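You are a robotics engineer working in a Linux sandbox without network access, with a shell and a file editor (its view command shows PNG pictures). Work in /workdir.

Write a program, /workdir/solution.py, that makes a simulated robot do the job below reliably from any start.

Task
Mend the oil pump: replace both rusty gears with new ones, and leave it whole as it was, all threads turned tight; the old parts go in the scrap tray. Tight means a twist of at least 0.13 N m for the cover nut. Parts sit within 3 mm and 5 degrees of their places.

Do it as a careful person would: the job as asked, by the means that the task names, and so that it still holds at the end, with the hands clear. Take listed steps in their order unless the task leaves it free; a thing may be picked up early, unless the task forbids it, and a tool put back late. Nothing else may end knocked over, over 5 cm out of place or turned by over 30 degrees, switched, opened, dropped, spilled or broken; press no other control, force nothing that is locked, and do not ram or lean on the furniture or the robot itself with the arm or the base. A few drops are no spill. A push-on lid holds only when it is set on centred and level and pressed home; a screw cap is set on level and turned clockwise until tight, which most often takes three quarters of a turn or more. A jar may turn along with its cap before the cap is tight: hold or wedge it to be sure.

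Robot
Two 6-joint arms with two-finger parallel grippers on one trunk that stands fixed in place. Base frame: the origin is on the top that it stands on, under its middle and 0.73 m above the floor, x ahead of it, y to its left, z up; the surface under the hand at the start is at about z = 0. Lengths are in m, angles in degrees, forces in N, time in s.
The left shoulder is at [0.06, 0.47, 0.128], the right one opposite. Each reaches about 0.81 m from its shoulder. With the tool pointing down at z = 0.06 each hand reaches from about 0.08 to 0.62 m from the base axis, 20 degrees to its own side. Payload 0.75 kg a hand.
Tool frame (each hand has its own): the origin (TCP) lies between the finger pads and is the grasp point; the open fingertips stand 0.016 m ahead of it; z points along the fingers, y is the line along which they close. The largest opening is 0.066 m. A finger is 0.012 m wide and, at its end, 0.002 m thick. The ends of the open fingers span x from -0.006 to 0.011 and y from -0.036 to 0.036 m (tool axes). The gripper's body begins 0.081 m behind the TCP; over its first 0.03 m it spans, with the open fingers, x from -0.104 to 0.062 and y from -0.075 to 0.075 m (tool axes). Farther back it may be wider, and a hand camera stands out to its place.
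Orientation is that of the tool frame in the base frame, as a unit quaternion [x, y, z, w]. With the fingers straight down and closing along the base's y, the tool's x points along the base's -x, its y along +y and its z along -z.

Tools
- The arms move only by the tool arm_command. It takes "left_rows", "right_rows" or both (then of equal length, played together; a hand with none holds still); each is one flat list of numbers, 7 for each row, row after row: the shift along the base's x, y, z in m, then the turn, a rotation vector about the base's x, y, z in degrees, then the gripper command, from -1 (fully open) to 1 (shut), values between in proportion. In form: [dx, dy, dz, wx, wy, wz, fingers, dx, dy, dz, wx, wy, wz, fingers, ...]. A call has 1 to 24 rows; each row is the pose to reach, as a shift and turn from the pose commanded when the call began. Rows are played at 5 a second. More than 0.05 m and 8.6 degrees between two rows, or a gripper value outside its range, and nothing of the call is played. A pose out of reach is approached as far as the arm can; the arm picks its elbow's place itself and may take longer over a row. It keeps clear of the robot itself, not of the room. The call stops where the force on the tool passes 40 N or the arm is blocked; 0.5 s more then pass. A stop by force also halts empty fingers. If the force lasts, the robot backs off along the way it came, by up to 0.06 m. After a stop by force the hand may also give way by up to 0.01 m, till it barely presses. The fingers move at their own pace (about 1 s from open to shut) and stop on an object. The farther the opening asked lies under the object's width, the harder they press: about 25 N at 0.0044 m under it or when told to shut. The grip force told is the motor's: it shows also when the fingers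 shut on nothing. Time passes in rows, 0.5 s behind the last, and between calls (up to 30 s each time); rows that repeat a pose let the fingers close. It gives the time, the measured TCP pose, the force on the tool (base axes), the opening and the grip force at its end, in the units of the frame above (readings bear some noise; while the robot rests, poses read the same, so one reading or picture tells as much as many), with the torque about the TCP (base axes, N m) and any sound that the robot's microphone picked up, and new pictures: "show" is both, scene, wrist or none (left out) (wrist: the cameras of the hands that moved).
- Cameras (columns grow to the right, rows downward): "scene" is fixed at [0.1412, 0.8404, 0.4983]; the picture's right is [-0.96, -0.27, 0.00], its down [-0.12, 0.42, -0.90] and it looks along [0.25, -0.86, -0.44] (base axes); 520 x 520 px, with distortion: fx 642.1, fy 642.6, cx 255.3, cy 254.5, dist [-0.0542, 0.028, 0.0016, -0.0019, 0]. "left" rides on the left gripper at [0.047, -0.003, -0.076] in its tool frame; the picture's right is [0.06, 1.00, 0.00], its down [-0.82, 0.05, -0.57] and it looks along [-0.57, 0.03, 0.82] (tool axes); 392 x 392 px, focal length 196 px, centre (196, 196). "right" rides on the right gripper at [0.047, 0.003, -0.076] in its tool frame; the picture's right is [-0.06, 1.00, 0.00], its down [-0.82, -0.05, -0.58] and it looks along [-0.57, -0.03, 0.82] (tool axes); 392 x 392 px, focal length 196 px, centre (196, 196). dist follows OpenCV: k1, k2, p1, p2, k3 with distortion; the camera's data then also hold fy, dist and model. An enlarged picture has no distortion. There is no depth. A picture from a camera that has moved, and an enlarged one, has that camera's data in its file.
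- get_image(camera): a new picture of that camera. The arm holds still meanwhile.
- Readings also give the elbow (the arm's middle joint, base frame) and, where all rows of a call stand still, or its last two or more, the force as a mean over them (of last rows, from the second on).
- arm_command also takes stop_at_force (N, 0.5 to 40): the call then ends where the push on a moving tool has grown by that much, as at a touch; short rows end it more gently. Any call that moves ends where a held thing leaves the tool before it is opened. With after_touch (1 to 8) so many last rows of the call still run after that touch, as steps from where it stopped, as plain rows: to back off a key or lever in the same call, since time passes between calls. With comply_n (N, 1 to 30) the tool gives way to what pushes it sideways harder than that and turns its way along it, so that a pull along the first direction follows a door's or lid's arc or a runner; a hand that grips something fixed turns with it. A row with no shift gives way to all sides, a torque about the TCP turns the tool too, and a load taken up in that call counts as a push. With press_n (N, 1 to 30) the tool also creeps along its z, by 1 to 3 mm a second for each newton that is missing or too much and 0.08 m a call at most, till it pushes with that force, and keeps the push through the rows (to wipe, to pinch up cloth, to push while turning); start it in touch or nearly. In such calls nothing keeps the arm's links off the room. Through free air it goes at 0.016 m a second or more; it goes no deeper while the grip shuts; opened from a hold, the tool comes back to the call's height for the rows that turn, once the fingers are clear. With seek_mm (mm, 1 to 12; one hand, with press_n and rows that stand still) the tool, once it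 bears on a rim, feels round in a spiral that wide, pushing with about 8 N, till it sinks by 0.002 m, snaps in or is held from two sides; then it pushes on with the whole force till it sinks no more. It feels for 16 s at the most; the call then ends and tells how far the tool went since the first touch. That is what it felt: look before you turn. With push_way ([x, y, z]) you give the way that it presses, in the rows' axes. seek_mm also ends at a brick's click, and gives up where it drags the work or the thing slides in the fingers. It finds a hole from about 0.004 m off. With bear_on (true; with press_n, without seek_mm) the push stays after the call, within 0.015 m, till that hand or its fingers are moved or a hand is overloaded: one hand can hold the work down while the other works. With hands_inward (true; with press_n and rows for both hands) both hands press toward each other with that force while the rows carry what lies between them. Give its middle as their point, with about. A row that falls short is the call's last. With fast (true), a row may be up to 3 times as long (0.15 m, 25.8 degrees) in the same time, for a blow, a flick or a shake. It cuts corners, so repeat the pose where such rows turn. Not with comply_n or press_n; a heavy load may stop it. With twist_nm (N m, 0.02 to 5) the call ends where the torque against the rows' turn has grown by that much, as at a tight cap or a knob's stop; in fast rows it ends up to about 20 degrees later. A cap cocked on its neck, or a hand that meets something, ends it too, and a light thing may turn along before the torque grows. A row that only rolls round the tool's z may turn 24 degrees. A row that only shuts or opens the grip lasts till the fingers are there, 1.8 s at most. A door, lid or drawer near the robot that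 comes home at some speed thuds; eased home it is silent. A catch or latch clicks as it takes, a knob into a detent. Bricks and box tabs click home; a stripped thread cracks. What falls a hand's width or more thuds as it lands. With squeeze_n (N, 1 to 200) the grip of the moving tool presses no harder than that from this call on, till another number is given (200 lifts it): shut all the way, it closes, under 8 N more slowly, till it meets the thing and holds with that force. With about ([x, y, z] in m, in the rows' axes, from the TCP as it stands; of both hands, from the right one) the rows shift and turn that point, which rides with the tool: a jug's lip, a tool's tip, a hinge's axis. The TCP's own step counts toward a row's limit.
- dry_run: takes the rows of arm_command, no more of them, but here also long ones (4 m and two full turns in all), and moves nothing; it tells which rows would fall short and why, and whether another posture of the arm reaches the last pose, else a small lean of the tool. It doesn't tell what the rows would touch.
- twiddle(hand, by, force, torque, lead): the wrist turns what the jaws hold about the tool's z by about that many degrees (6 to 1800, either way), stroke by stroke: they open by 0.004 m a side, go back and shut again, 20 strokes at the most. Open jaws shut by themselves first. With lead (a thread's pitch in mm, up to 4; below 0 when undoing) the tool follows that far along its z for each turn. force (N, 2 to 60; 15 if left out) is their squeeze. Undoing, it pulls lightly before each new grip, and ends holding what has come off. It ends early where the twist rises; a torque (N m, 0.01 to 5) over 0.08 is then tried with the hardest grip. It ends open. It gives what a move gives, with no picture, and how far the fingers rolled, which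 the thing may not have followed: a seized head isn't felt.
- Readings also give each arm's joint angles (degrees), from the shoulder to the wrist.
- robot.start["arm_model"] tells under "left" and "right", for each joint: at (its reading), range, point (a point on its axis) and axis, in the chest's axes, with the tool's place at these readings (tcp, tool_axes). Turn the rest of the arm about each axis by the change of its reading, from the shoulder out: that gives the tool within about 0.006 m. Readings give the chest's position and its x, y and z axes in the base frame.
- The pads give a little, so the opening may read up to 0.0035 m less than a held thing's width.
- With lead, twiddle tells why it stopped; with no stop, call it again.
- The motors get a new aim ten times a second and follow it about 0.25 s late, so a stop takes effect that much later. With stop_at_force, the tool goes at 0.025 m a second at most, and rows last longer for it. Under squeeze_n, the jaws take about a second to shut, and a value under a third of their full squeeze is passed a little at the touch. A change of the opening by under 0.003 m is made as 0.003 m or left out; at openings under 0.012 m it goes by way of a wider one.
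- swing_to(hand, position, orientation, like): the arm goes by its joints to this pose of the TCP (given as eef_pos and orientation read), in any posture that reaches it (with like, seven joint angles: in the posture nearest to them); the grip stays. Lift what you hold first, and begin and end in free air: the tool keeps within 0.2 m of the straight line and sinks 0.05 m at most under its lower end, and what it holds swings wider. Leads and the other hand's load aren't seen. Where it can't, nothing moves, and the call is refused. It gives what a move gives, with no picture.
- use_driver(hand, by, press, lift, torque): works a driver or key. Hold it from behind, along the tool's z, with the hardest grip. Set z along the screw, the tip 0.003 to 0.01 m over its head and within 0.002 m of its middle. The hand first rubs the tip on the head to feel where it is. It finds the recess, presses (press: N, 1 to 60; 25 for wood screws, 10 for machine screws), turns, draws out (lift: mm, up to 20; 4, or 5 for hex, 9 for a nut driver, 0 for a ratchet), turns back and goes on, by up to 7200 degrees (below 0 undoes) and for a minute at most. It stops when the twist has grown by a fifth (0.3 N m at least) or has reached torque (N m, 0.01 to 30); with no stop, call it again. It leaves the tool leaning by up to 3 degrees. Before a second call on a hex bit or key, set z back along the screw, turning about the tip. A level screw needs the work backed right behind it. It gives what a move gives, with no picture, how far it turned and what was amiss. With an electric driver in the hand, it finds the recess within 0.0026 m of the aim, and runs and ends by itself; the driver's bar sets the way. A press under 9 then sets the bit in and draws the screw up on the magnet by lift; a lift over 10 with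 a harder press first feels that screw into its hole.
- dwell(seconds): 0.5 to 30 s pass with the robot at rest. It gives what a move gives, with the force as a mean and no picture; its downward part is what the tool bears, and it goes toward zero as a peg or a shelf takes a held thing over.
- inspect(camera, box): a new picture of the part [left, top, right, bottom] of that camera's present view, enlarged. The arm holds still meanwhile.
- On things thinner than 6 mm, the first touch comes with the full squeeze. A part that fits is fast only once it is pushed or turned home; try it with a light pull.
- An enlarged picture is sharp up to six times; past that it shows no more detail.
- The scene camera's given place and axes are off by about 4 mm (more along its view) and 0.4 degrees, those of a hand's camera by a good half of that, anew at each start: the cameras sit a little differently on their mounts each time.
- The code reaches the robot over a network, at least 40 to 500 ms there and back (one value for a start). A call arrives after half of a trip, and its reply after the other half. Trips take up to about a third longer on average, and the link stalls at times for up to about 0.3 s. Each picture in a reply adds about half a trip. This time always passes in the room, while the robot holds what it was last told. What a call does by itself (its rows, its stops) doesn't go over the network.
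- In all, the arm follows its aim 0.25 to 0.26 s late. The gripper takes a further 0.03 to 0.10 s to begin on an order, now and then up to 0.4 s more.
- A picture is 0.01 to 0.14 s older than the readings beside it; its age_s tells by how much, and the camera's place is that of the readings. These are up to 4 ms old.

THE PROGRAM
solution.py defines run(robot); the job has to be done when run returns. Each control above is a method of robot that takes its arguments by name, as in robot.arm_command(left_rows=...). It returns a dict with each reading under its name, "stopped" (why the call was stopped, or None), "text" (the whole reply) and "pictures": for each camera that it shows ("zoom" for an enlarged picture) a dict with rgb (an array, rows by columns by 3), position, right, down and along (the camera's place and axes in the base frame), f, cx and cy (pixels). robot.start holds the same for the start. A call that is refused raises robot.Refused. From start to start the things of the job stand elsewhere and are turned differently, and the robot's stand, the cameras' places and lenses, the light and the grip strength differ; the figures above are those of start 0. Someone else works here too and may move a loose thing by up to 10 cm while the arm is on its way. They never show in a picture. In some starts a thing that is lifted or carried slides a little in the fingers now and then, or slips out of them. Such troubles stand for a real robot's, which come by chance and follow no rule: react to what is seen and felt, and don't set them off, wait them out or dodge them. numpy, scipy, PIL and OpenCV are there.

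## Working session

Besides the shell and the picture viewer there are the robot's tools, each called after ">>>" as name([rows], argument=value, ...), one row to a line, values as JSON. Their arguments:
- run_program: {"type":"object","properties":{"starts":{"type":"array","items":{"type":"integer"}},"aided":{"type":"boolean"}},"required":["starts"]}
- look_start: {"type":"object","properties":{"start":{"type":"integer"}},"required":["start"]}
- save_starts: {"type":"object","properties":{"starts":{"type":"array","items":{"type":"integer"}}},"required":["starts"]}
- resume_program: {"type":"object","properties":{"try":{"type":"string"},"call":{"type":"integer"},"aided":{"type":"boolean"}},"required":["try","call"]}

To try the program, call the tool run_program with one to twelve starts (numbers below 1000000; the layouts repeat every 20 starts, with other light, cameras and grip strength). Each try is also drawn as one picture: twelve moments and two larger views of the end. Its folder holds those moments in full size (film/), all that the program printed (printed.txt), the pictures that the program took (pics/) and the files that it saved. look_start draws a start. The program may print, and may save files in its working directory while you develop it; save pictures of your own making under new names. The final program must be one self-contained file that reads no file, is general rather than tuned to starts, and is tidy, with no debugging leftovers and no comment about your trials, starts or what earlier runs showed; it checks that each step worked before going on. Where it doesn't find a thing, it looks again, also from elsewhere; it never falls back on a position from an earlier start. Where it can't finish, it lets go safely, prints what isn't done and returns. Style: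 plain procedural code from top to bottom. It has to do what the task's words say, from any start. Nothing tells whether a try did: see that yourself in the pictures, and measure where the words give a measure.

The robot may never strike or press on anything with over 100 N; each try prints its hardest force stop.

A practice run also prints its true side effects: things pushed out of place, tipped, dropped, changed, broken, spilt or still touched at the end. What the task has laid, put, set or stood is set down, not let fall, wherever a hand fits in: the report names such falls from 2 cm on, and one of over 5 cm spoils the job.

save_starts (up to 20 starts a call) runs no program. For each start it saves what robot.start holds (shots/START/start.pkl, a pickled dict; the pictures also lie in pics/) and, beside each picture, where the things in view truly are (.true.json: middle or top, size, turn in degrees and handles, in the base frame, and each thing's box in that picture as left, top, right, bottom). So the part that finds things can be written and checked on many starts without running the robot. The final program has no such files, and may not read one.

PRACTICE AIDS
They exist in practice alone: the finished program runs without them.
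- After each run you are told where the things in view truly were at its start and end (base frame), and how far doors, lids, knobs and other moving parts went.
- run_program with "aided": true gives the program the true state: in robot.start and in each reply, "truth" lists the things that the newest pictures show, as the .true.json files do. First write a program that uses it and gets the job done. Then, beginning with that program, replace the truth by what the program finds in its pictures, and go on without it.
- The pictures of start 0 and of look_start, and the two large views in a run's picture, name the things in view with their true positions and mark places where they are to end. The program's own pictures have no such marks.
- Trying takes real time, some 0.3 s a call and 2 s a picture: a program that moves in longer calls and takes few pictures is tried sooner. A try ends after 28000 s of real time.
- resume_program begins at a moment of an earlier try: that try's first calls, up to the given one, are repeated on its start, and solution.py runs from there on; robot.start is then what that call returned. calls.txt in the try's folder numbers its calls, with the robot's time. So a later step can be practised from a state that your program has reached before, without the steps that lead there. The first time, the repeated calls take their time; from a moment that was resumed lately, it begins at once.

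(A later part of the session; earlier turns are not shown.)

View /workdir/tmp/scenes0.png

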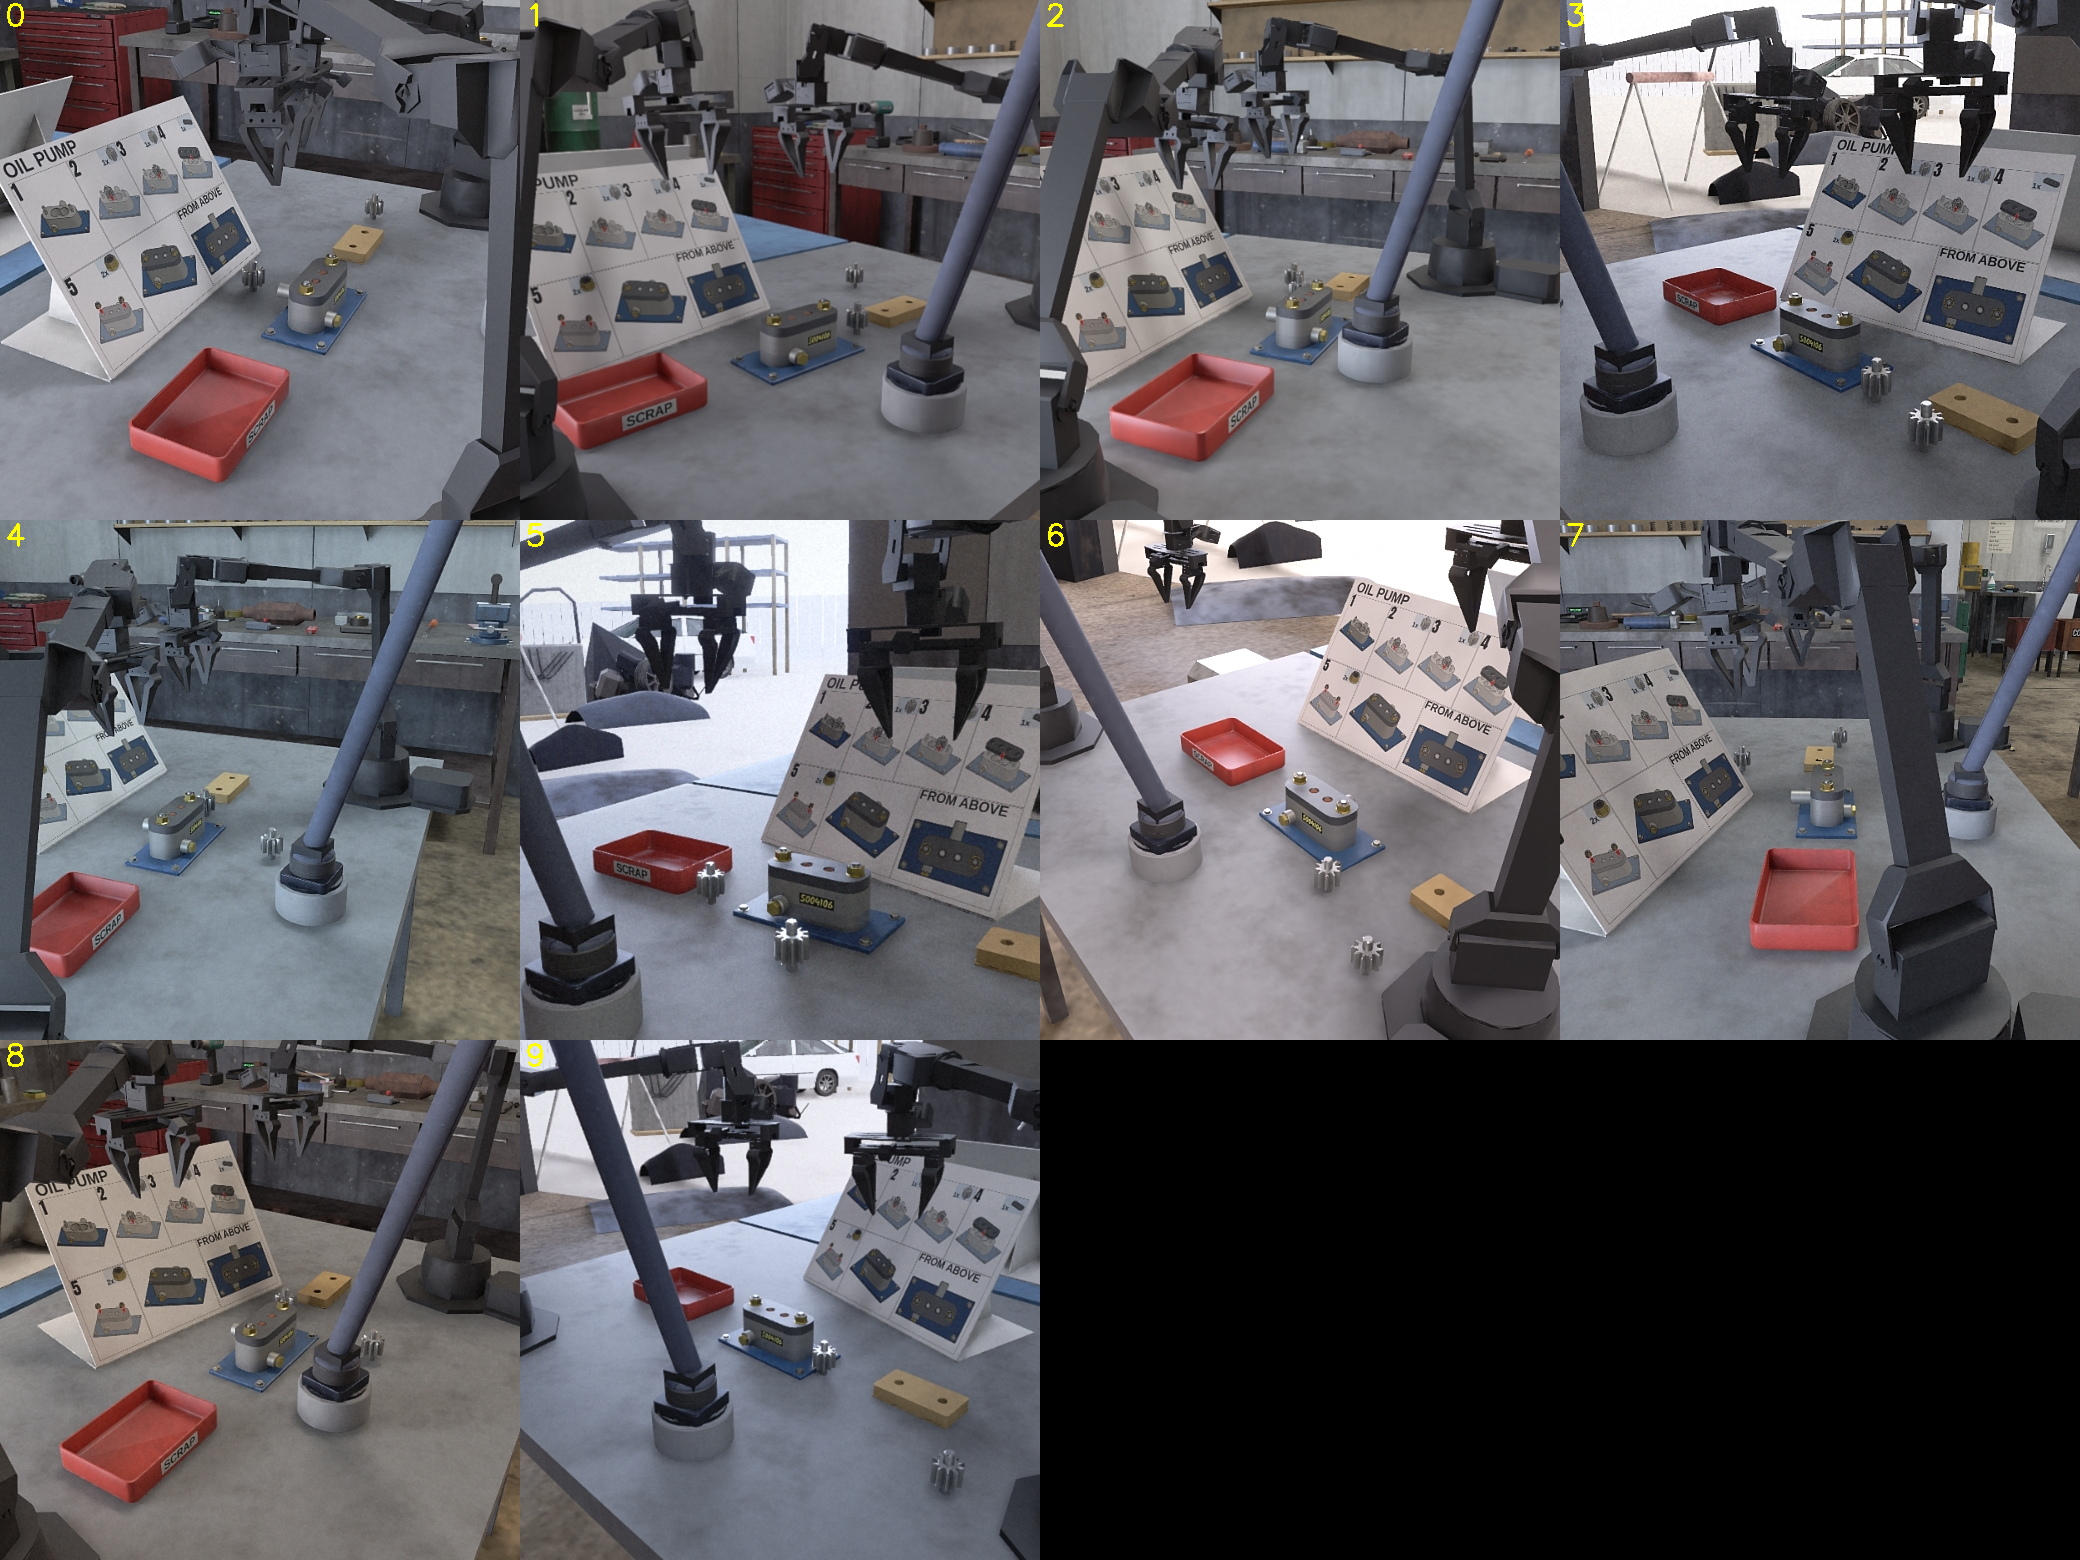

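View /workdir/tmp/scenes1.png

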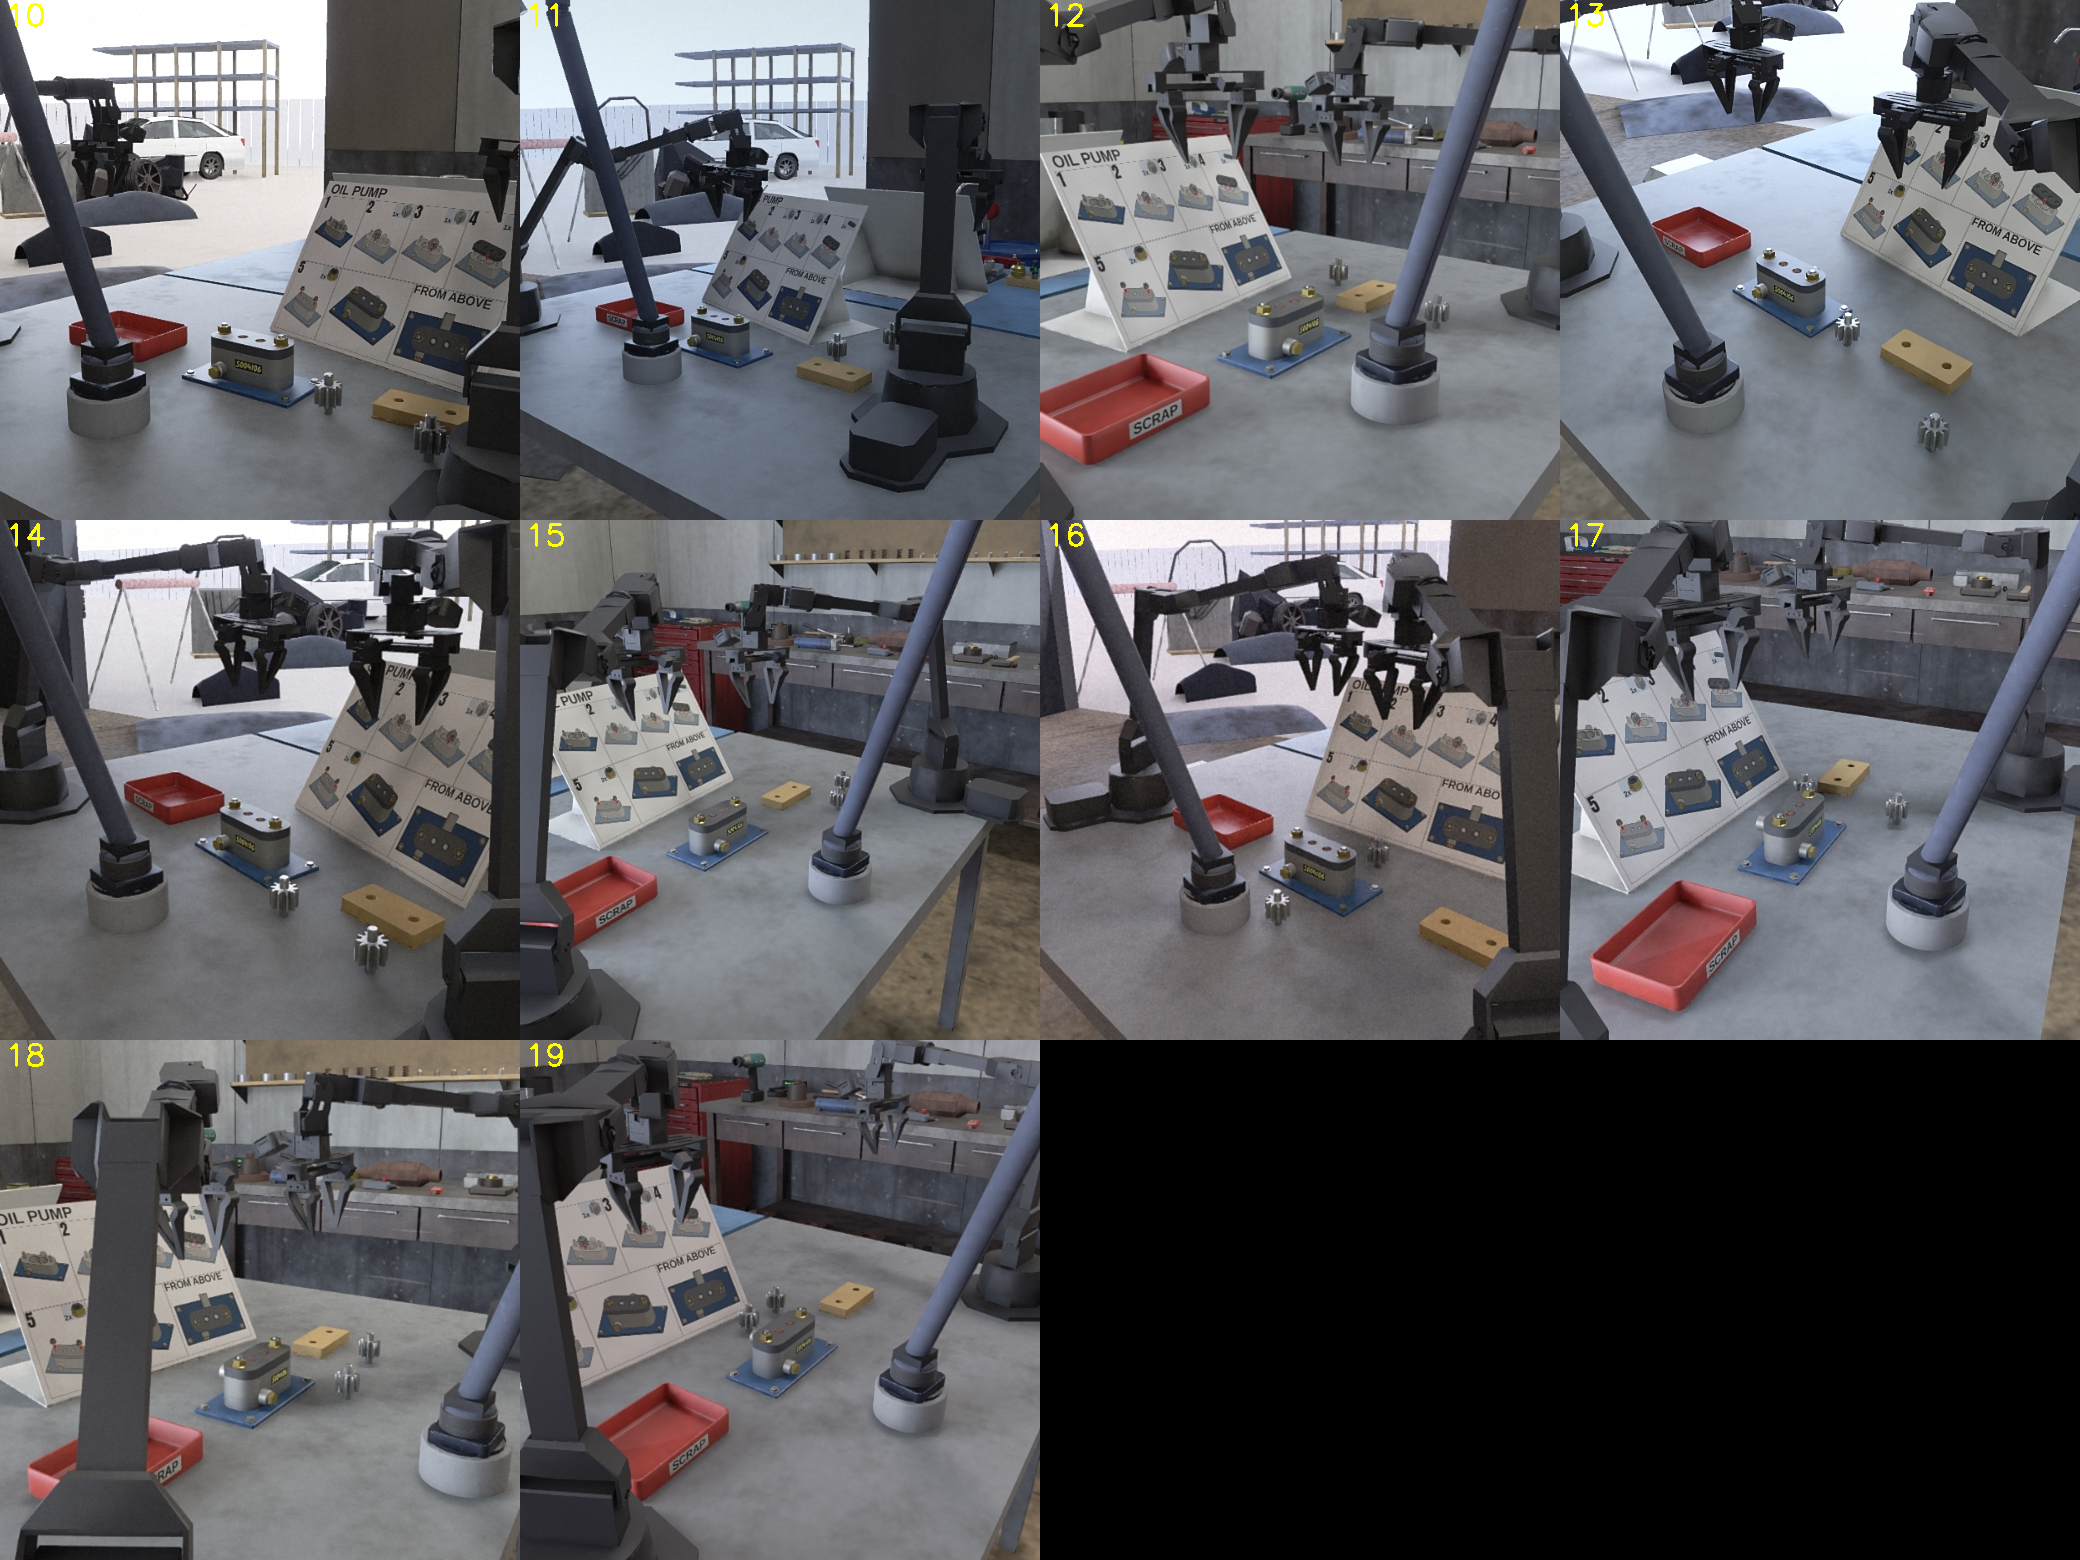

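```bash
cd /workdir; python3 -c "
import json,pickle
for s in range(20):
    t=json.load(open(f'shots/{s}/pics/000_scene.true.json'))['things']
    d=pickle.load(open(f'shots/{s}/start.pkl','rb'))
    print(s, 'L',d['left_eef_pos'],'R',d['right_eef_pos'], d['arm_model']['left']['point'][1],d['arm_model']['right']['point'][1],d['chest position'], 'cam',d['pictures']['scene']['position'], d['pictures']['left']['f'],d['pictures']['right']['f'])
    print('    ', '; '.join(f\"{x['name'].replace('bright gear','B').replace('pump cover','COV').replace('gear board','brd').replace('scrap tray','tray')} {x['centre'][0]:.3f},{x['centre'][1]:.3f},{x['centre'][2]:.3f} y{x['yaw']:.0f}\" for x in t if 'centre' in x and x['name'] not in ('cover nut','rusty gear')))
    print('    ', set((x['name'],tuple(x['size'])) for x in t) if s<3 else '')
"
```

```text
0 L [0.3142, 0.161, 0.2736] R [0.3374, -0.1015, 0.2434] [0.06, 0.47, 0.0] [0.06, -0.47, 0.0] [-0.0002, 0.0, 0.1278] cam [0.1412 0.8404 0.4983] 195.5 195.5
     B 0.249,-0.365,0.027 y-69; B 0.396,-0.014,0.027 y-167; COV 0.284,0.031,0.059 y-100; brd 0.258,-0.218,0.010 y-100; leaflet 0.555,0.039,0.133 y-101; tray 0.353,0.293,0.018 y-100
     {('w scrap', (0.164, 0.114)), ('rusty gear', (0.036, 0.034, 0.054)), ('scrap tray', (0.17, 0.12, 0.035)), ('cover nut', (0.017, 0.02, 0.011)), ('pump cover', (0.126, 0.054, 0.014)), ('gear board', (0.116, 0.06, 0.02)), ('bright gear', (0.036, 0.034, 0.054)), ('leaflet', (0.42, 0.193, 0.265))}
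1 L [0.3277, 0.1301, 0.2782] R [0.3334, -0.1153, 0.2685] [0.06, 0.47, 0.0] [0.06, -0.47, 0.0] [0.0004, 0.0002, 0.128] cam [-0.4368  0.5599  0.3692] 195.5 195.5
     B 0.421,-0.295,0.027 y32; B 0.238,-0.122,0.027 y173; COV 0.221,0.013,0.059 y-87; leaflet 0.465,0.149,0.133 y-79; brd 0.254,-0.236,0.010 y-87; tray 0.228,0.284,0.018 y-87
     {('w scrap', (0.164, 0.114)), ('rusty gear', (0.036, 0.034, 0.054)), ('scrap tray', (0.17, 0.12, 0.035)), ('cover nut', (0.017, 0.02, 0.011)), ('pump cover', (0.126, 0.054, 0.014)), ('gear board', (0.116, 0.06, 0.02)), ('bright gear', (0.036, 0.034, 0.054)), ('leaflet', (0.42, 0.193, 0.265))}
2 L [0.2861, 0.0311, 0.2428] R [0.3038, -0.1794, 0.2734] [0.06, 0.47, 0.0] [0.06, -0.47, 0.0] [-0.0, 0.0, 0.128] cam [-0.3673  0.6775  0.3484] 195.5 195.5
     B 0.240,-0.156,0.027 y-65; B 0.297,-0.218,0.027 y146; COV 0.138,-0.031,0.059 y-77; leaflet 0.383,0.093,0.133 y-79; brd 0.212,-0.271,0.010 y-77; tray 0.098,0.237,0.018 y-77
     {('w scrap', (0.164, 0.114)), ('scrap tray', (0.17, 0.12, 0.035)), ('cover nut', (0.017, 0.02, 0.011)), ('pump cover', (0.126, 0.054, 0.014)), ('gear board', (0.116, 0.06, 0.02)), ('bright gear', (0.036, 0.034, 0.054)), ('leaflet', (0.42, 0.193, 0.265))}
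3 L [0.3332, 0.1138, 0.2437] R [0.306, -0.1763, 0.2765] [0.06, 0.47, 0.0] [0.06, -0.47, 0.0] [-0.0002, -0.0003, 0.128] cam [-0.3492 -0.5606  0.3754] 195.5 195.5
     B 0.226,-0.163,0.027 y-169; B 0.173,-0.262,0.027 y-69; COV 0.274,-0.036,0.059 y-98; tray 0.331,0.229,0.018 y-98; leaflet 0.511,-0.043,0.133 y-89; brd 0.259,-0.286,0.010 y-98
     
4 L [0.2862, 0.0325, 0.2426] R [0.3461, -0.2331, 0.2447] [0.06, 0.47, 0.0] [0.06, -0.47, 0.0] [0.0001, 0.0002, 0.1282] cam [-0.2925  0.6966  0.4811] 195.5 195.5
     B 0.113,-0.098,0.027 y-50; B 0.297,-0.187,0.027 y-170; COV 0.271,-0.061,0.059 y-82; brd 0.326,-0.306,0.010 y-82; leaflet 0.572,-0.121,0.133 y-83; tray 0.253,0.209,0.018 y-82
     
5 L [0.2689, 0.1046, 0.2834] R [0.2998, -0.1862, 0.2441] [0.06, 0.47, 0.0] [0.06, -0.47, 0.0] [-0.0001, 0.0001, 0.128] cam [-0.3366 -0.4289  0.3338] 195.5 195.5
     B 0.268,0.075,0.027 y-73; B 0.179,-0.101,0.027 y-146; COV 0.298,-0.063,0.059 y-91; brd 0.316,-0.314,0.010 y-91; tray 0.321,0.206,0.018 y-91; leaflet 0.543,-0.066,0.133 y-104
     
6 L [0.3948, 0.4697, 0.203] R [0.2725, -0.318, 0.3528] [0.06, 0.47, 0.0] [0.06, -0.47, 0.0] [0.0001, -0.0, 0.128] cam [-0.3979 -0.6392  0.5761] 195.5 195.5
     B 0.035,-0.332,0.027 y18; B 0.110,-0.205,0.027 y106; COV 0.201,-0.109,0.059 y-98; brd 0.188,-0.359,0.010 y-98; tray 0.257,0.156,0.018 y-98; leaflet 0.512,-0.049,0.133 y-96
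     
7 L [0.338, 0.0996, 0.2433] R [0.3044, -0.177, 0.2442] [0.06, 0.47, 0.0] [0.06, -0.47, 0.0] [-0.0002, 0.0001, 0.128] cam [0.088  0.8178 0.3906] 195.5 195.5
     B 0.435,-0.172,0.027 y-80; B 0.261,-0.362,0.027 y76; COV 0.227,-0.002,0.059 y-81; leaflet 0.490,0.153,0.133 y-96; brd 0.287,-0.246,0.010 y-81; tray 0.204,0.267,0.018 y-81
     
8 L [0.2783, 0.0757, 0.2864] R [0.3234, -0.2646, 0.2679] [0.06, 0.47, 0.0] [0.06, -0.47, 0.0] [0.0001, -0.0, 0.1281] cam [-0.383   0.563   0.5163] 195.5 195.5
     B 0.230,-0.162,0.027 y143; B 0.034,-0.145,0.027 y112; COV 0.162,-0.040,0.059 y-79; leaflet 0.413,-0.042,0.133 y-92; brd 0.231,-0.281,0.010 y-79; tray 0.129,0.229,0.018 y-79
     
9 L [0.3221, 0.1446, 0.2437] R [0.3252, -0.1352, 0.2435] [0.06, 0.47, 0.0] [0.06, -0.47, 0.0] [-0.0, 0.0001, 0.1281] cam [-0.4835 -0.3999  0.4492] 195.5 195.5
     B 0.221,-0.072,0.027 y-10; B 0.055,-0.302,0.027 y-167; COV 0.254,0.025,0.059 y-104; leaflet 0.532,-0.097,0.133 y-118; brd 0.213,-0.222,0.010 y-104; tray 0.338,0.283,0.018 y-104
     
10 L [0.3959, 0.4689, 0.2397] R [0.4296, -0.3695, 0.2442] [0.06, 0.47, 0.0] [0.06, -0.47, 0.0] [-0.0002, 0.0, 0.1283] cam [-0.5132 -0.6089  0.3509] 195.5 195.5
     B 0.142,-0.356,0.027 y-48; B 0.183,-0.204,0.027 y-119; COV 0.209,-0.062,0.059 y-89; leaflet 0.476,-0.164,0.133 y-103; brd 0.236,-0.312,0.010 y-89; tray 0.222,0.208,0.018 y-89
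     
11 L [0.344, 0.0753, 0.243] R [0.4261, -0.3927, 0.2438] [0.06, 0.47, 0.0] [0.06, -0.47, 0.0] [0.0, 0.0001, 0.1278] cam [-0.7895 -0.7356  0.4062] 195.5 195.5
     B 0.221,-0.242,0.027 y-145; B 0.337,-0.302,0.027 y148; COV 0.159,-0.027,0.059 y-99; leaflet 0.436,0.000,0.133 y-112; tray 0.219,0.237,0.018 y-99; brd 0.141,-0.277,0.010 y-99
     
12 L [0.2757, 0.0856, 0.2764] R [0.3421, -0.2391, 0.2441] [0.06, 0.47, 0.0] [0.06, -0.47, 0.0] [0.0002, 0.0, 0.128] cam [-0.4845  0.5115  0.36  ] 195.5 195.5
     B 0.392,-0.255,0.027 y33; B 0.137,-0.231,0.027 y40; COV 0.208,-0.001,0.059 y-75; brd 0.291,-0.237,0.010 y-75; leaflet 0.488,0.022,0.133 y-69; tray 0.159,0.266,0.018 y-75
     
13 L [0.3326, 0.253, 0.272] R [0.3401, -0.0931, 0.2429] [0.06, 0.47, 0.0] [0.06, -0.47, 0.0] [0.0001, 0.0, 0.1281] cam [-0.3574 -0.4718  0.5435] 195.5 195.5
     B 0.218,-0.062,0.027 y-122; B 0.121,-0.260,0.027 y32; COV 0.248,0.075,0.059 y-94; leaflet 0.532,-0.068,0.133 y-103; brd 0.249,-0.175,0.010 y-94; tray 0.289,0.343,0.018 y-94
     
14 L [0.3184, 0.1512, 0.244] R [0.3182, -0.1519, 0.244] [0.06, 0.47, 0.0] [0.06, -0.47, 0.0] [-0.0, -0.0001, 0.1281] cam [-0.3385 -0.6465  0.404 ] 195.5 195.5
     B 0.135,-0.278,0.027 y-115; B 0.144,-0.130,0.027 y23; COV 0.226,0.024,0.059 y-93; leaflet 0.464,-0.089,0.133 y-102; brd 0.235,-0.226,0.010 y-93; tray 0.258,0.293,0.018 y-93
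     
15 L [0.336, 0.1062, 0.2638] R [0.3197, -0.1477, 0.2438] [0.06, 0.47, 0.0] [0.06, -0.47, 0.0] [0.0003, 0.0001, 0.128] cam [-0.419   0.6156  0.4646] 195.5 195.5
     B 0.184,-0.249,0.027 y123; B 0.239,-0.342,0.027 y0; COV 0.255,0.030,0.059 y-84; brd 0.303,-0.216,0.010 y-84; leaflet 0.529,0.011,0.133 y-79; tray 0.244,0.301,0.018 y-84
     
16 L [0.3145, 0.1615, 0.277] R [0.2781, -0.077, 0.2778] [0.06, 0.47, 0.0] [0.06, -0.47, 0.0] [-0.0, -0.0, 0.1278] cam [-0.3037 -0.6548  0.4694] 195.5 195.5
     B 0.062,-0.069,0.027 y-45; B 0.289,-0.025,0.027 y129; COV 0.177,-0.010,0.059 y-79; leaflet 0.458,0.043,0.133 y-74; brd 0.246,-0.252,0.010 y-79; tray 0.144,0.258,0.018 y-79
     
17 L [0.2776, 0.0794, 0.2814] R [0.3973, -0.2848, 0.2446] [0.06, 0.47, 0.0] [0.06, -0.47, 0.0] [-0.0001, -0.0, 0.1279] cam [-0.2934  0.5951  0.4978] 195.5 195.5
     B 0.336,-0.172,0.027 y-34; B 0.170,-0.204,0.027 y-33; COV 0.249,-0.043,0.059 y-76; brd 0.330,-0.281,0.010 y-76; leaflet 0.474,-0.001,0.133 y-80; tray 0.203,0.223,0.018 y-76
     
18 L [0.3455, 0.0691, 0.2424] R [0.3035, -0.1786, 0.2442] [0.06, 0.47, 0.0] [0.06, -0.47, 0.0] [-0.0001, -0.0, 0.128] cam [-0.2095  0.6773  0.3933] 195.5 195.5
     B 0.214,-0.111,0.027 y148; B 0.257,-0.263,0.027 y72; COV 0.319,-0.035,0.059 y-85; brd 0.361,-0.283,0.010 y-85; tray 0.315,0.235,0.018 y-85; leaflet 0.601,-0.048,0.133 y-98
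     
19 L [0.294, 0.1968, 0.2663] R [0.396, -0.4696, 0.2603] [0.06, 0.47, 0.0] [0.06, -0.47, 0.0] [0.0001, 0.0001, 0.128] cam [-0.3432  0.6283  0.5055] 195.5 195.5
     B 0.353,-0.092,0.027 y-23; B 0.334,-0.004,0.027 y-97; COV 0.217,0.029,0.059 y-81; leaflet 0.479,0.154,0.133 y-89; tray 0.192,0.298,0.018 y-81; brd 0.278,-0.215,0.010 y-81
     
```

```bash
cd /workdir; cat > solution.py <<'EOF'
import numpy as np
def run(robot):
    print(robot.start.keys())
    print(robot.start['truth'])
    r=robot.inspect(camera='scene', box=[240,130,520,380])
    print(r['text']); print({k:v for k,v in r['pictures']['zoom'].items() if k!='rgb'}, r['pictures']['zoom']['rgb'].shape)
    r=robot.inspect(camera='scene', box=[190,280,320,410])
    r=robot.inspect(camera='scene', box=[295,345,345,415])
    r=robot.inspect(camera='left', box=[0,180,200,392])
    r=robot.inspect(camera='right', box=[192,150,392,392])
    print(r['text']); print({k:v for k,v in r['pictures']['zoom'].items() if k!='rgb'}, r['pictures']['zoom']['rgb'].shape)
    r=robot.inspect(camera='right', box=[0,0,392,392])
    print(r['text']); print({k:v for k,v in r['pictures']['zoom'].items() if k!='rgb'}, r['pictures']['zoom']['rgb'].shape)
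    print(r.keys())
    print(dir(robot))
EOF
```

```text
(no output)
```

>>> run_program(starts=[3], aided=true)

```text
start 3: the program ran to its end; ended at 1 s after 6 calls; force stops 0; side effects: none; picture: runs/002_start3/film.png
truly, at the start (base frame, m): bright gear middle [0.226, -0.163, 0.027], turned -169.0 degrees; bright gear middle [0.173, -0.262, 0.027], turned -69.0 degrees; pump cover middle [0.274, -0.036, 0.059], turned -98.0 degrees; cover nut middle [0.281, 0.013, 0.072], turned -98.0 degrees; cover nut middle [0.267, -0.084, 0.072], turned -98.0 degrees; rusty gear middle [0.276, -0.02, 0.039], turned -98.0 degrees; rusty gear middle [0.272, -0.051, 0.039], turned -80.0 degrees; w scrap top [0.331, 0.229, 0.004], turned -98.0 degrees; scrap tray middle [0.331, 0.229, 0.018], turned -98.0 degrees; leaflet middle [0.511, -0.043, 0.133], turned -89.0 degrees; gear board middle [0.259, -0.286, 0.01], turned -98.0 degrees
truly, at the end (base frame, m): bright gear middle [0.226, -0.163, 0.027], turned -169.0 degrees; bright gear middle [0.173, -0.262, 0.027], turned -69.0 degrees; pump cover middle [0.274, -0.036, 0.059], turned -98.0 degrees; cover nut middle [0.281, 0.013, 0.072], turned -98.0 degrees; cover nut middle [0.267, -0.084, 0.072], turned -98.0 degrees; rusty gear middle [0.276, -0.02, 0.039], turned -98.0 degrees; rusty gear middle [0.272, -0.051, 0.039], turned -80.0 degrees; w scrap top [0.331, 0.229, 0.004], turned -98.0 degrees; scrap tray middle [0.331, 0.229, 0.018], turned -98.0 degrees; leaflet middle [0.511, -0.043, 0.133], turned -89.0 degrees; gear board middle [0.259, -0.286, 0.01], turned -98.0 degrees
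072], 'size': [0.017, 0.02, 0.011], 'yaw': -98.0, 'tilt': 0, 'foot_top_z': [0.066, 0.077]}, {'name': 'cover nut', 'centre': [0.267, -0.084, 0.072], 'size': [0.017, 0.02, 0.011], 'yaw': -98.0, 'tilt': 0, 'foot_top_z': [0.066, 0.077]}, {'name': 'rusty gear', 'centre': [0.276, -0.02, 0.039], 'size': [0.036, 0.034, 0.054], 'yaw': -98.0, 'tilt': 0, 'foot_top_z': [0.012, 0.066]}, {'name': 'rusty gear', 'centre': [0.272, -0.051, 0.039], 'size': [0.036, 0.034, 0.054], 'yaw': -80.0, 'tilt': 0, 'foot_top_z': [0.012, 0.066]}, {'name': 'w scrap', 'top': [0.331, 0.229, 0.004], 'size': [0.164, 0.114], 'yaw': -98.0}, {'name': 'scrap tray', 'centre': [0.331, 0.229, 0.018], 'size': [0.17, 0.12, 0.035], 'yaw': -98.0, 'tilt': 0, 'foot_top_z': [0.0, 0.035]}, {'name': 'leaflet', 'centre': [0.511, -0.043, 0.133], 'size': [0.42, 0.193, 0.265], 'yaw': -89.0, 'tilt': 0, 'foot_top_z': [0.0, 0.265]}, {'name': 'gear board', 'centre': [0.259, -0.286, 0.01], 'size': [0.116, 0.06, 0.02], 'yaw': -98.0, 'tilt': 0, 'foot_top_z': [0.0, 0.02]}]
1.83 times; it has an f, cx and cy of its own
{'position': array([-0.3492, -0.5606,  0.3754]), 'right': array([ 0.6489, -0.7609,  0.    ]), 'down': array([-0.2049, -0.1748, -0.963 ]), 'along': array([ 0.7327,  0.6249, -0.2694]), 'f': 1208.8, 'cx': 28.0, 'cy': 259.5, 'age_s': 0.039} (520, 520, 3)
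1.62 times; it has an f, cx and cy of its own
{'position': array([ 0.2598, -0.1735,  0.3518]), 'right': array([ 0.0554,  0.9983, -0.0136]), 'down': array([ 0.8218, -0.0378,  0.5685]), 'along': array([ 0.5671, -0.0427, -0.8226]), 'f': 316.7, 'cx': 74.5, 'cy': 74.5, 'age_s': 0.053} (392, 392, 3)
1.00 times; it has an f, cx and cy of its own
{'position': array([ 0.2598, -0.1735,  0.3518]), 'right': array([ 0.0554,  0.9983, -0.0136]), 'down': array([ 0.8218, -0.0378,  0.5685]), 'along': array([ 0.5671, -0.0427, -0.8226]), 'f': 195.5, 'cx': 196.0, 'cy': 196.0, 'age_s': 0.043} (392, 392, 3)
dict_keys(['stopped', 'text', '1.00 times; it has an f, cx and cy of its own', 'truth', 'pictures'])
['Refused', '__class__', '__copy__', '__deepcopy__', '__delattr__', '__dict__', '__dir__', '__doc__', '__eq__', '__firstlineno__', '__format__', '__ge__', '__getattr__', '__getattribute__', '__getstate__', '__gt__', '__hash__', '__init__', '__init_subclass__', '__le__', '__lt__', '__module__', '__ne__', '__new__', '__reduce__', '__reduce_ex__', '__repr__', '__setattr__', '__sizeof__', '__static_attributes__', '__str__', '__subclasshook__', '__weakref__', '_answer', '_n', 'start']
```

```bash
cd /workdir; ls -R runs/002_start3; cat runs/002_start3/calls.txt; python3 -c "
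import cv2,glob,numpy as np
fs=sorted(glob.glob('runs/002_start3/pics/*zoom*.png'));print(fs)
ims=[cv2.resize(cv2.imread(f),(600,600),interpolation=cv2.INTER_CUBIC) for f in fs]
cv2.imwrite('tmp/a.png',np.vstack([np.hstack(ims[:3]),np.hstack(ims[3:6])]))
"
```

```text
runs/002_start3:
calls.txt
film
film.png
pics
printed.txt
solution.py

runs/002_start3/film:
00_0s.png
01_0s.png
02_0s.png
03_0s.png
04_0s.png
05_0s.png
06_1s.png
07_1s.png
08_1s.png
09_1s.png
10_1s.png
11_1s.png

runs/002_start3/pics:
000_left.json
000_left.png
000_right.json
000_right.png
000_scene.json
000_scene.png
001_zoom.json
001_zoom.png
002_zoom.json
002_zoom.png
003_zoom.json
003_zoom.png
004_zoom.json
004_zoom.png
005_zoom.json
005_zoom.png
006_zoom.json
006_zoom.png
1 0.1 s inspect
2 0.3 s inspect
3 0.5 s inspect
4 0.7 s inspect
5 0.9 s inspect
6 1.1 s inspect
['runs/002_start3/pics/001_zoom.png', 'runs/002_start3/pics/002_zoom.png', 'runs/002_start3/pics/003_zoom.png', 'runs/002_start3/pics/004_zoom.png', 'runs/002_start3/pics/005_zoom.png', 'runs/002_start3/pics/006_zoom.png']
```

View /workdir/tmp/a.png

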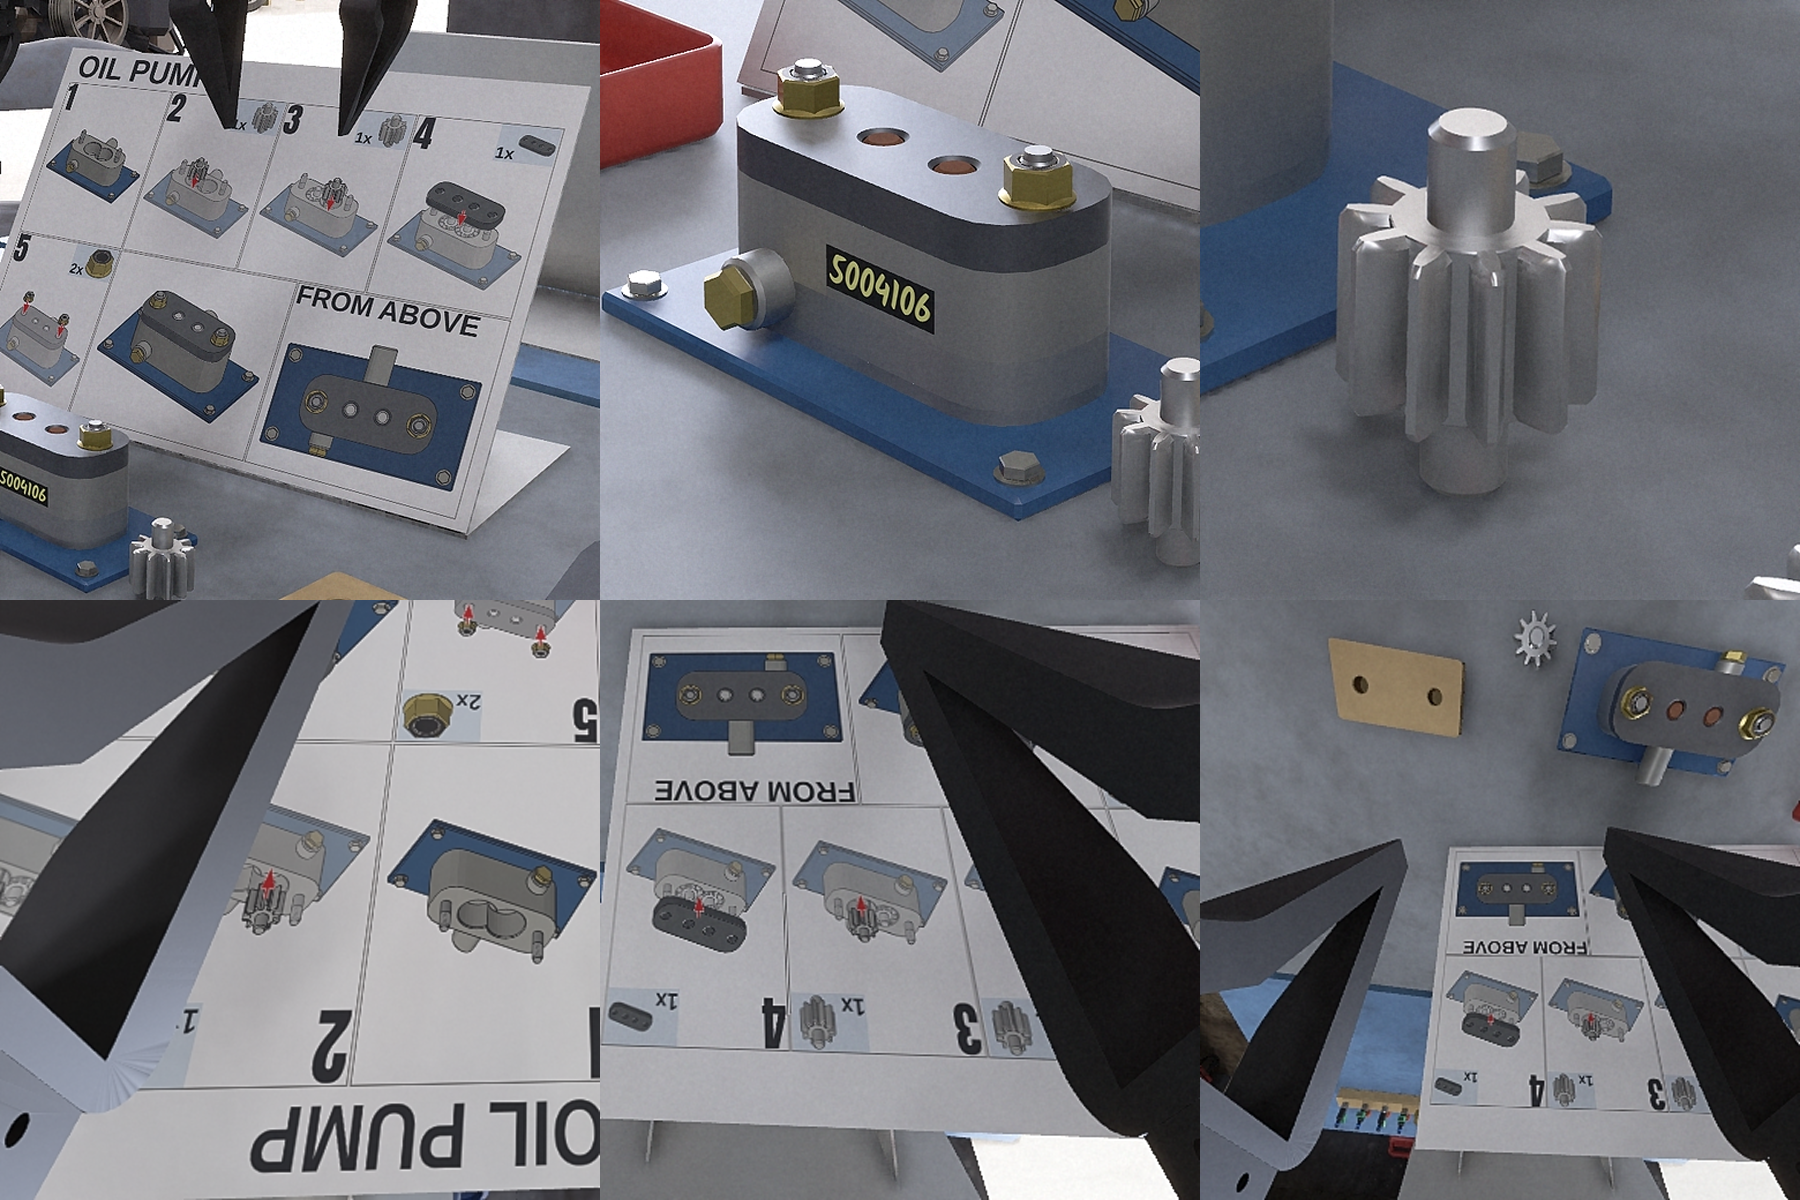

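```bash
cd /workdir; mkdir -p dev; cat > dev/lib0.py <<'EOF'
import numpy as np, pickle
from scipy.spatial.transform import Rotation as Rot
np.set_printoptions(precision=4, suppress=True, linewidth=200)
LOG=[]
S={}
def call(robot,name,**kw):
    r=getattr(robot,name)(**kw)
    LOG.append((name,kw,{k:v for k,v in r.items()}))
    if 'left_eef_pos' in r or 'right_eef_pos' in r: S.update(r)
    return r
def dump():
    pickle.dump(LOG,open('log.pkl','wb'))
def pose(h):
    return np.array(S[h+'_eef_pos']), Rot.from_quat(S[h+'_orientation']).as_matrix()
def down(yaw,lean=0):
    return Rot.from_euler('z',yaw,degrees=True).as_matrix()@Rot.from_euler('y',180-lean,degrees=True).as_matrix()
GRIP={'left':-1,'right':-1}
def rel(robot,h,d,w=(0,0,0),step=0.03,hold=0,**kw):
    d=np.array(d,float);w=np.array(w,float)
    n=int(max(1,np.ceil(np.linalg.norm(d)/step),np.ceil(np.linalg.norm(w)/8)))
    rows=[]
    for i in list(range(1,n+1))+[n]*hold:
        rows+=list(d*i/n)+list(w*i/n)+[GRIP[h]]
    return call(robot,'arm_command',**{h+'_rows':[float(x) for x in rows]},**kw)
def goto(robot,h,p,R,it=1,verbose=True):
    for i in range(it):
        p0,R0=pose(h)
        w=Rot.from_matrix(R@R0.T).as_rotvec(degrees=True)
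        r=rel(robot,h,p-p0,w)
        p0,R0=pose(h)
        if verbose: print('goto',h,'err mm',(p0-p)*1000,'deg',Rot.from_matrix(R0@R.T).as_rotvec(degrees=True),'F',r[h+'_contact_force'],r['stopped'],r['time_s'])
    return r
def things(r,name):
    return [t for t in r['truth'] if t['name']==name]
EOF
cat > dev/e1.py <<'EOF'
def run(robot):
    S.update(robot.start); LOG.append(('start',{},robot.start))
    c=things(robot.start,'pump cover')[0]; c0=np.array(c['centre']); c0[2]=0
    r=goto(robot,'left',np.array([0.25,0.3,0.24]),down(0))
    print(r['text'])
    h='right'
    for yaw,off,z in [(0,(0,0),0.16),(0,(-0.02,0),0.12),(45,(0,0),0.16),(82,(0,0),0.16),(82,(0,0),0.11),(130,(0,0),0.14),(172,(0,0),0.14)]:
        goto(robot,h,c0+[off[0],off[1],z],down(yaw),it=3)
        call(robot,'get_image',camera=h)
        call(robot,'inspect',camera=h,box=[98,0,294,196])
    goto(robot,h,c0+[0,0,0.12],down(82),it=1)
    for ax in range(3):
        print('axis',ax)
        for s in [1,1,1,1,1,1,1,1,-1,-1,-1,-1,-1,-1,-1,-1,-1,-1,-1,-1,1,1,1,1]:
            p0,R0=pose(h); d=np.zeros(3); d[ax]=s*0.001
            r=rel(robot,h,d); p1,R1=pose(h)
            print(s,(p1-p0)*1000,Rot.from_matrix(R1@R0.T).as_rotvec(degrees=True).round(2),r[h+'_joint angles'],r[h+'_contact_force'])
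    for g in [-0.5,0,0.5,1]:
        GRIP[h]=g
        r=rel(robot,h,[0,0,0],hold=2); print(g,r[h+'_grip_width'],r[h+'_grip_force'],r['time_s'])
        call(robot,'inspect',camera=h,box=[98,98,294,294])
    dump()
EOF
cat dev/lib0.py dev/e1.py > solution.py
```

```text
(no output)
```

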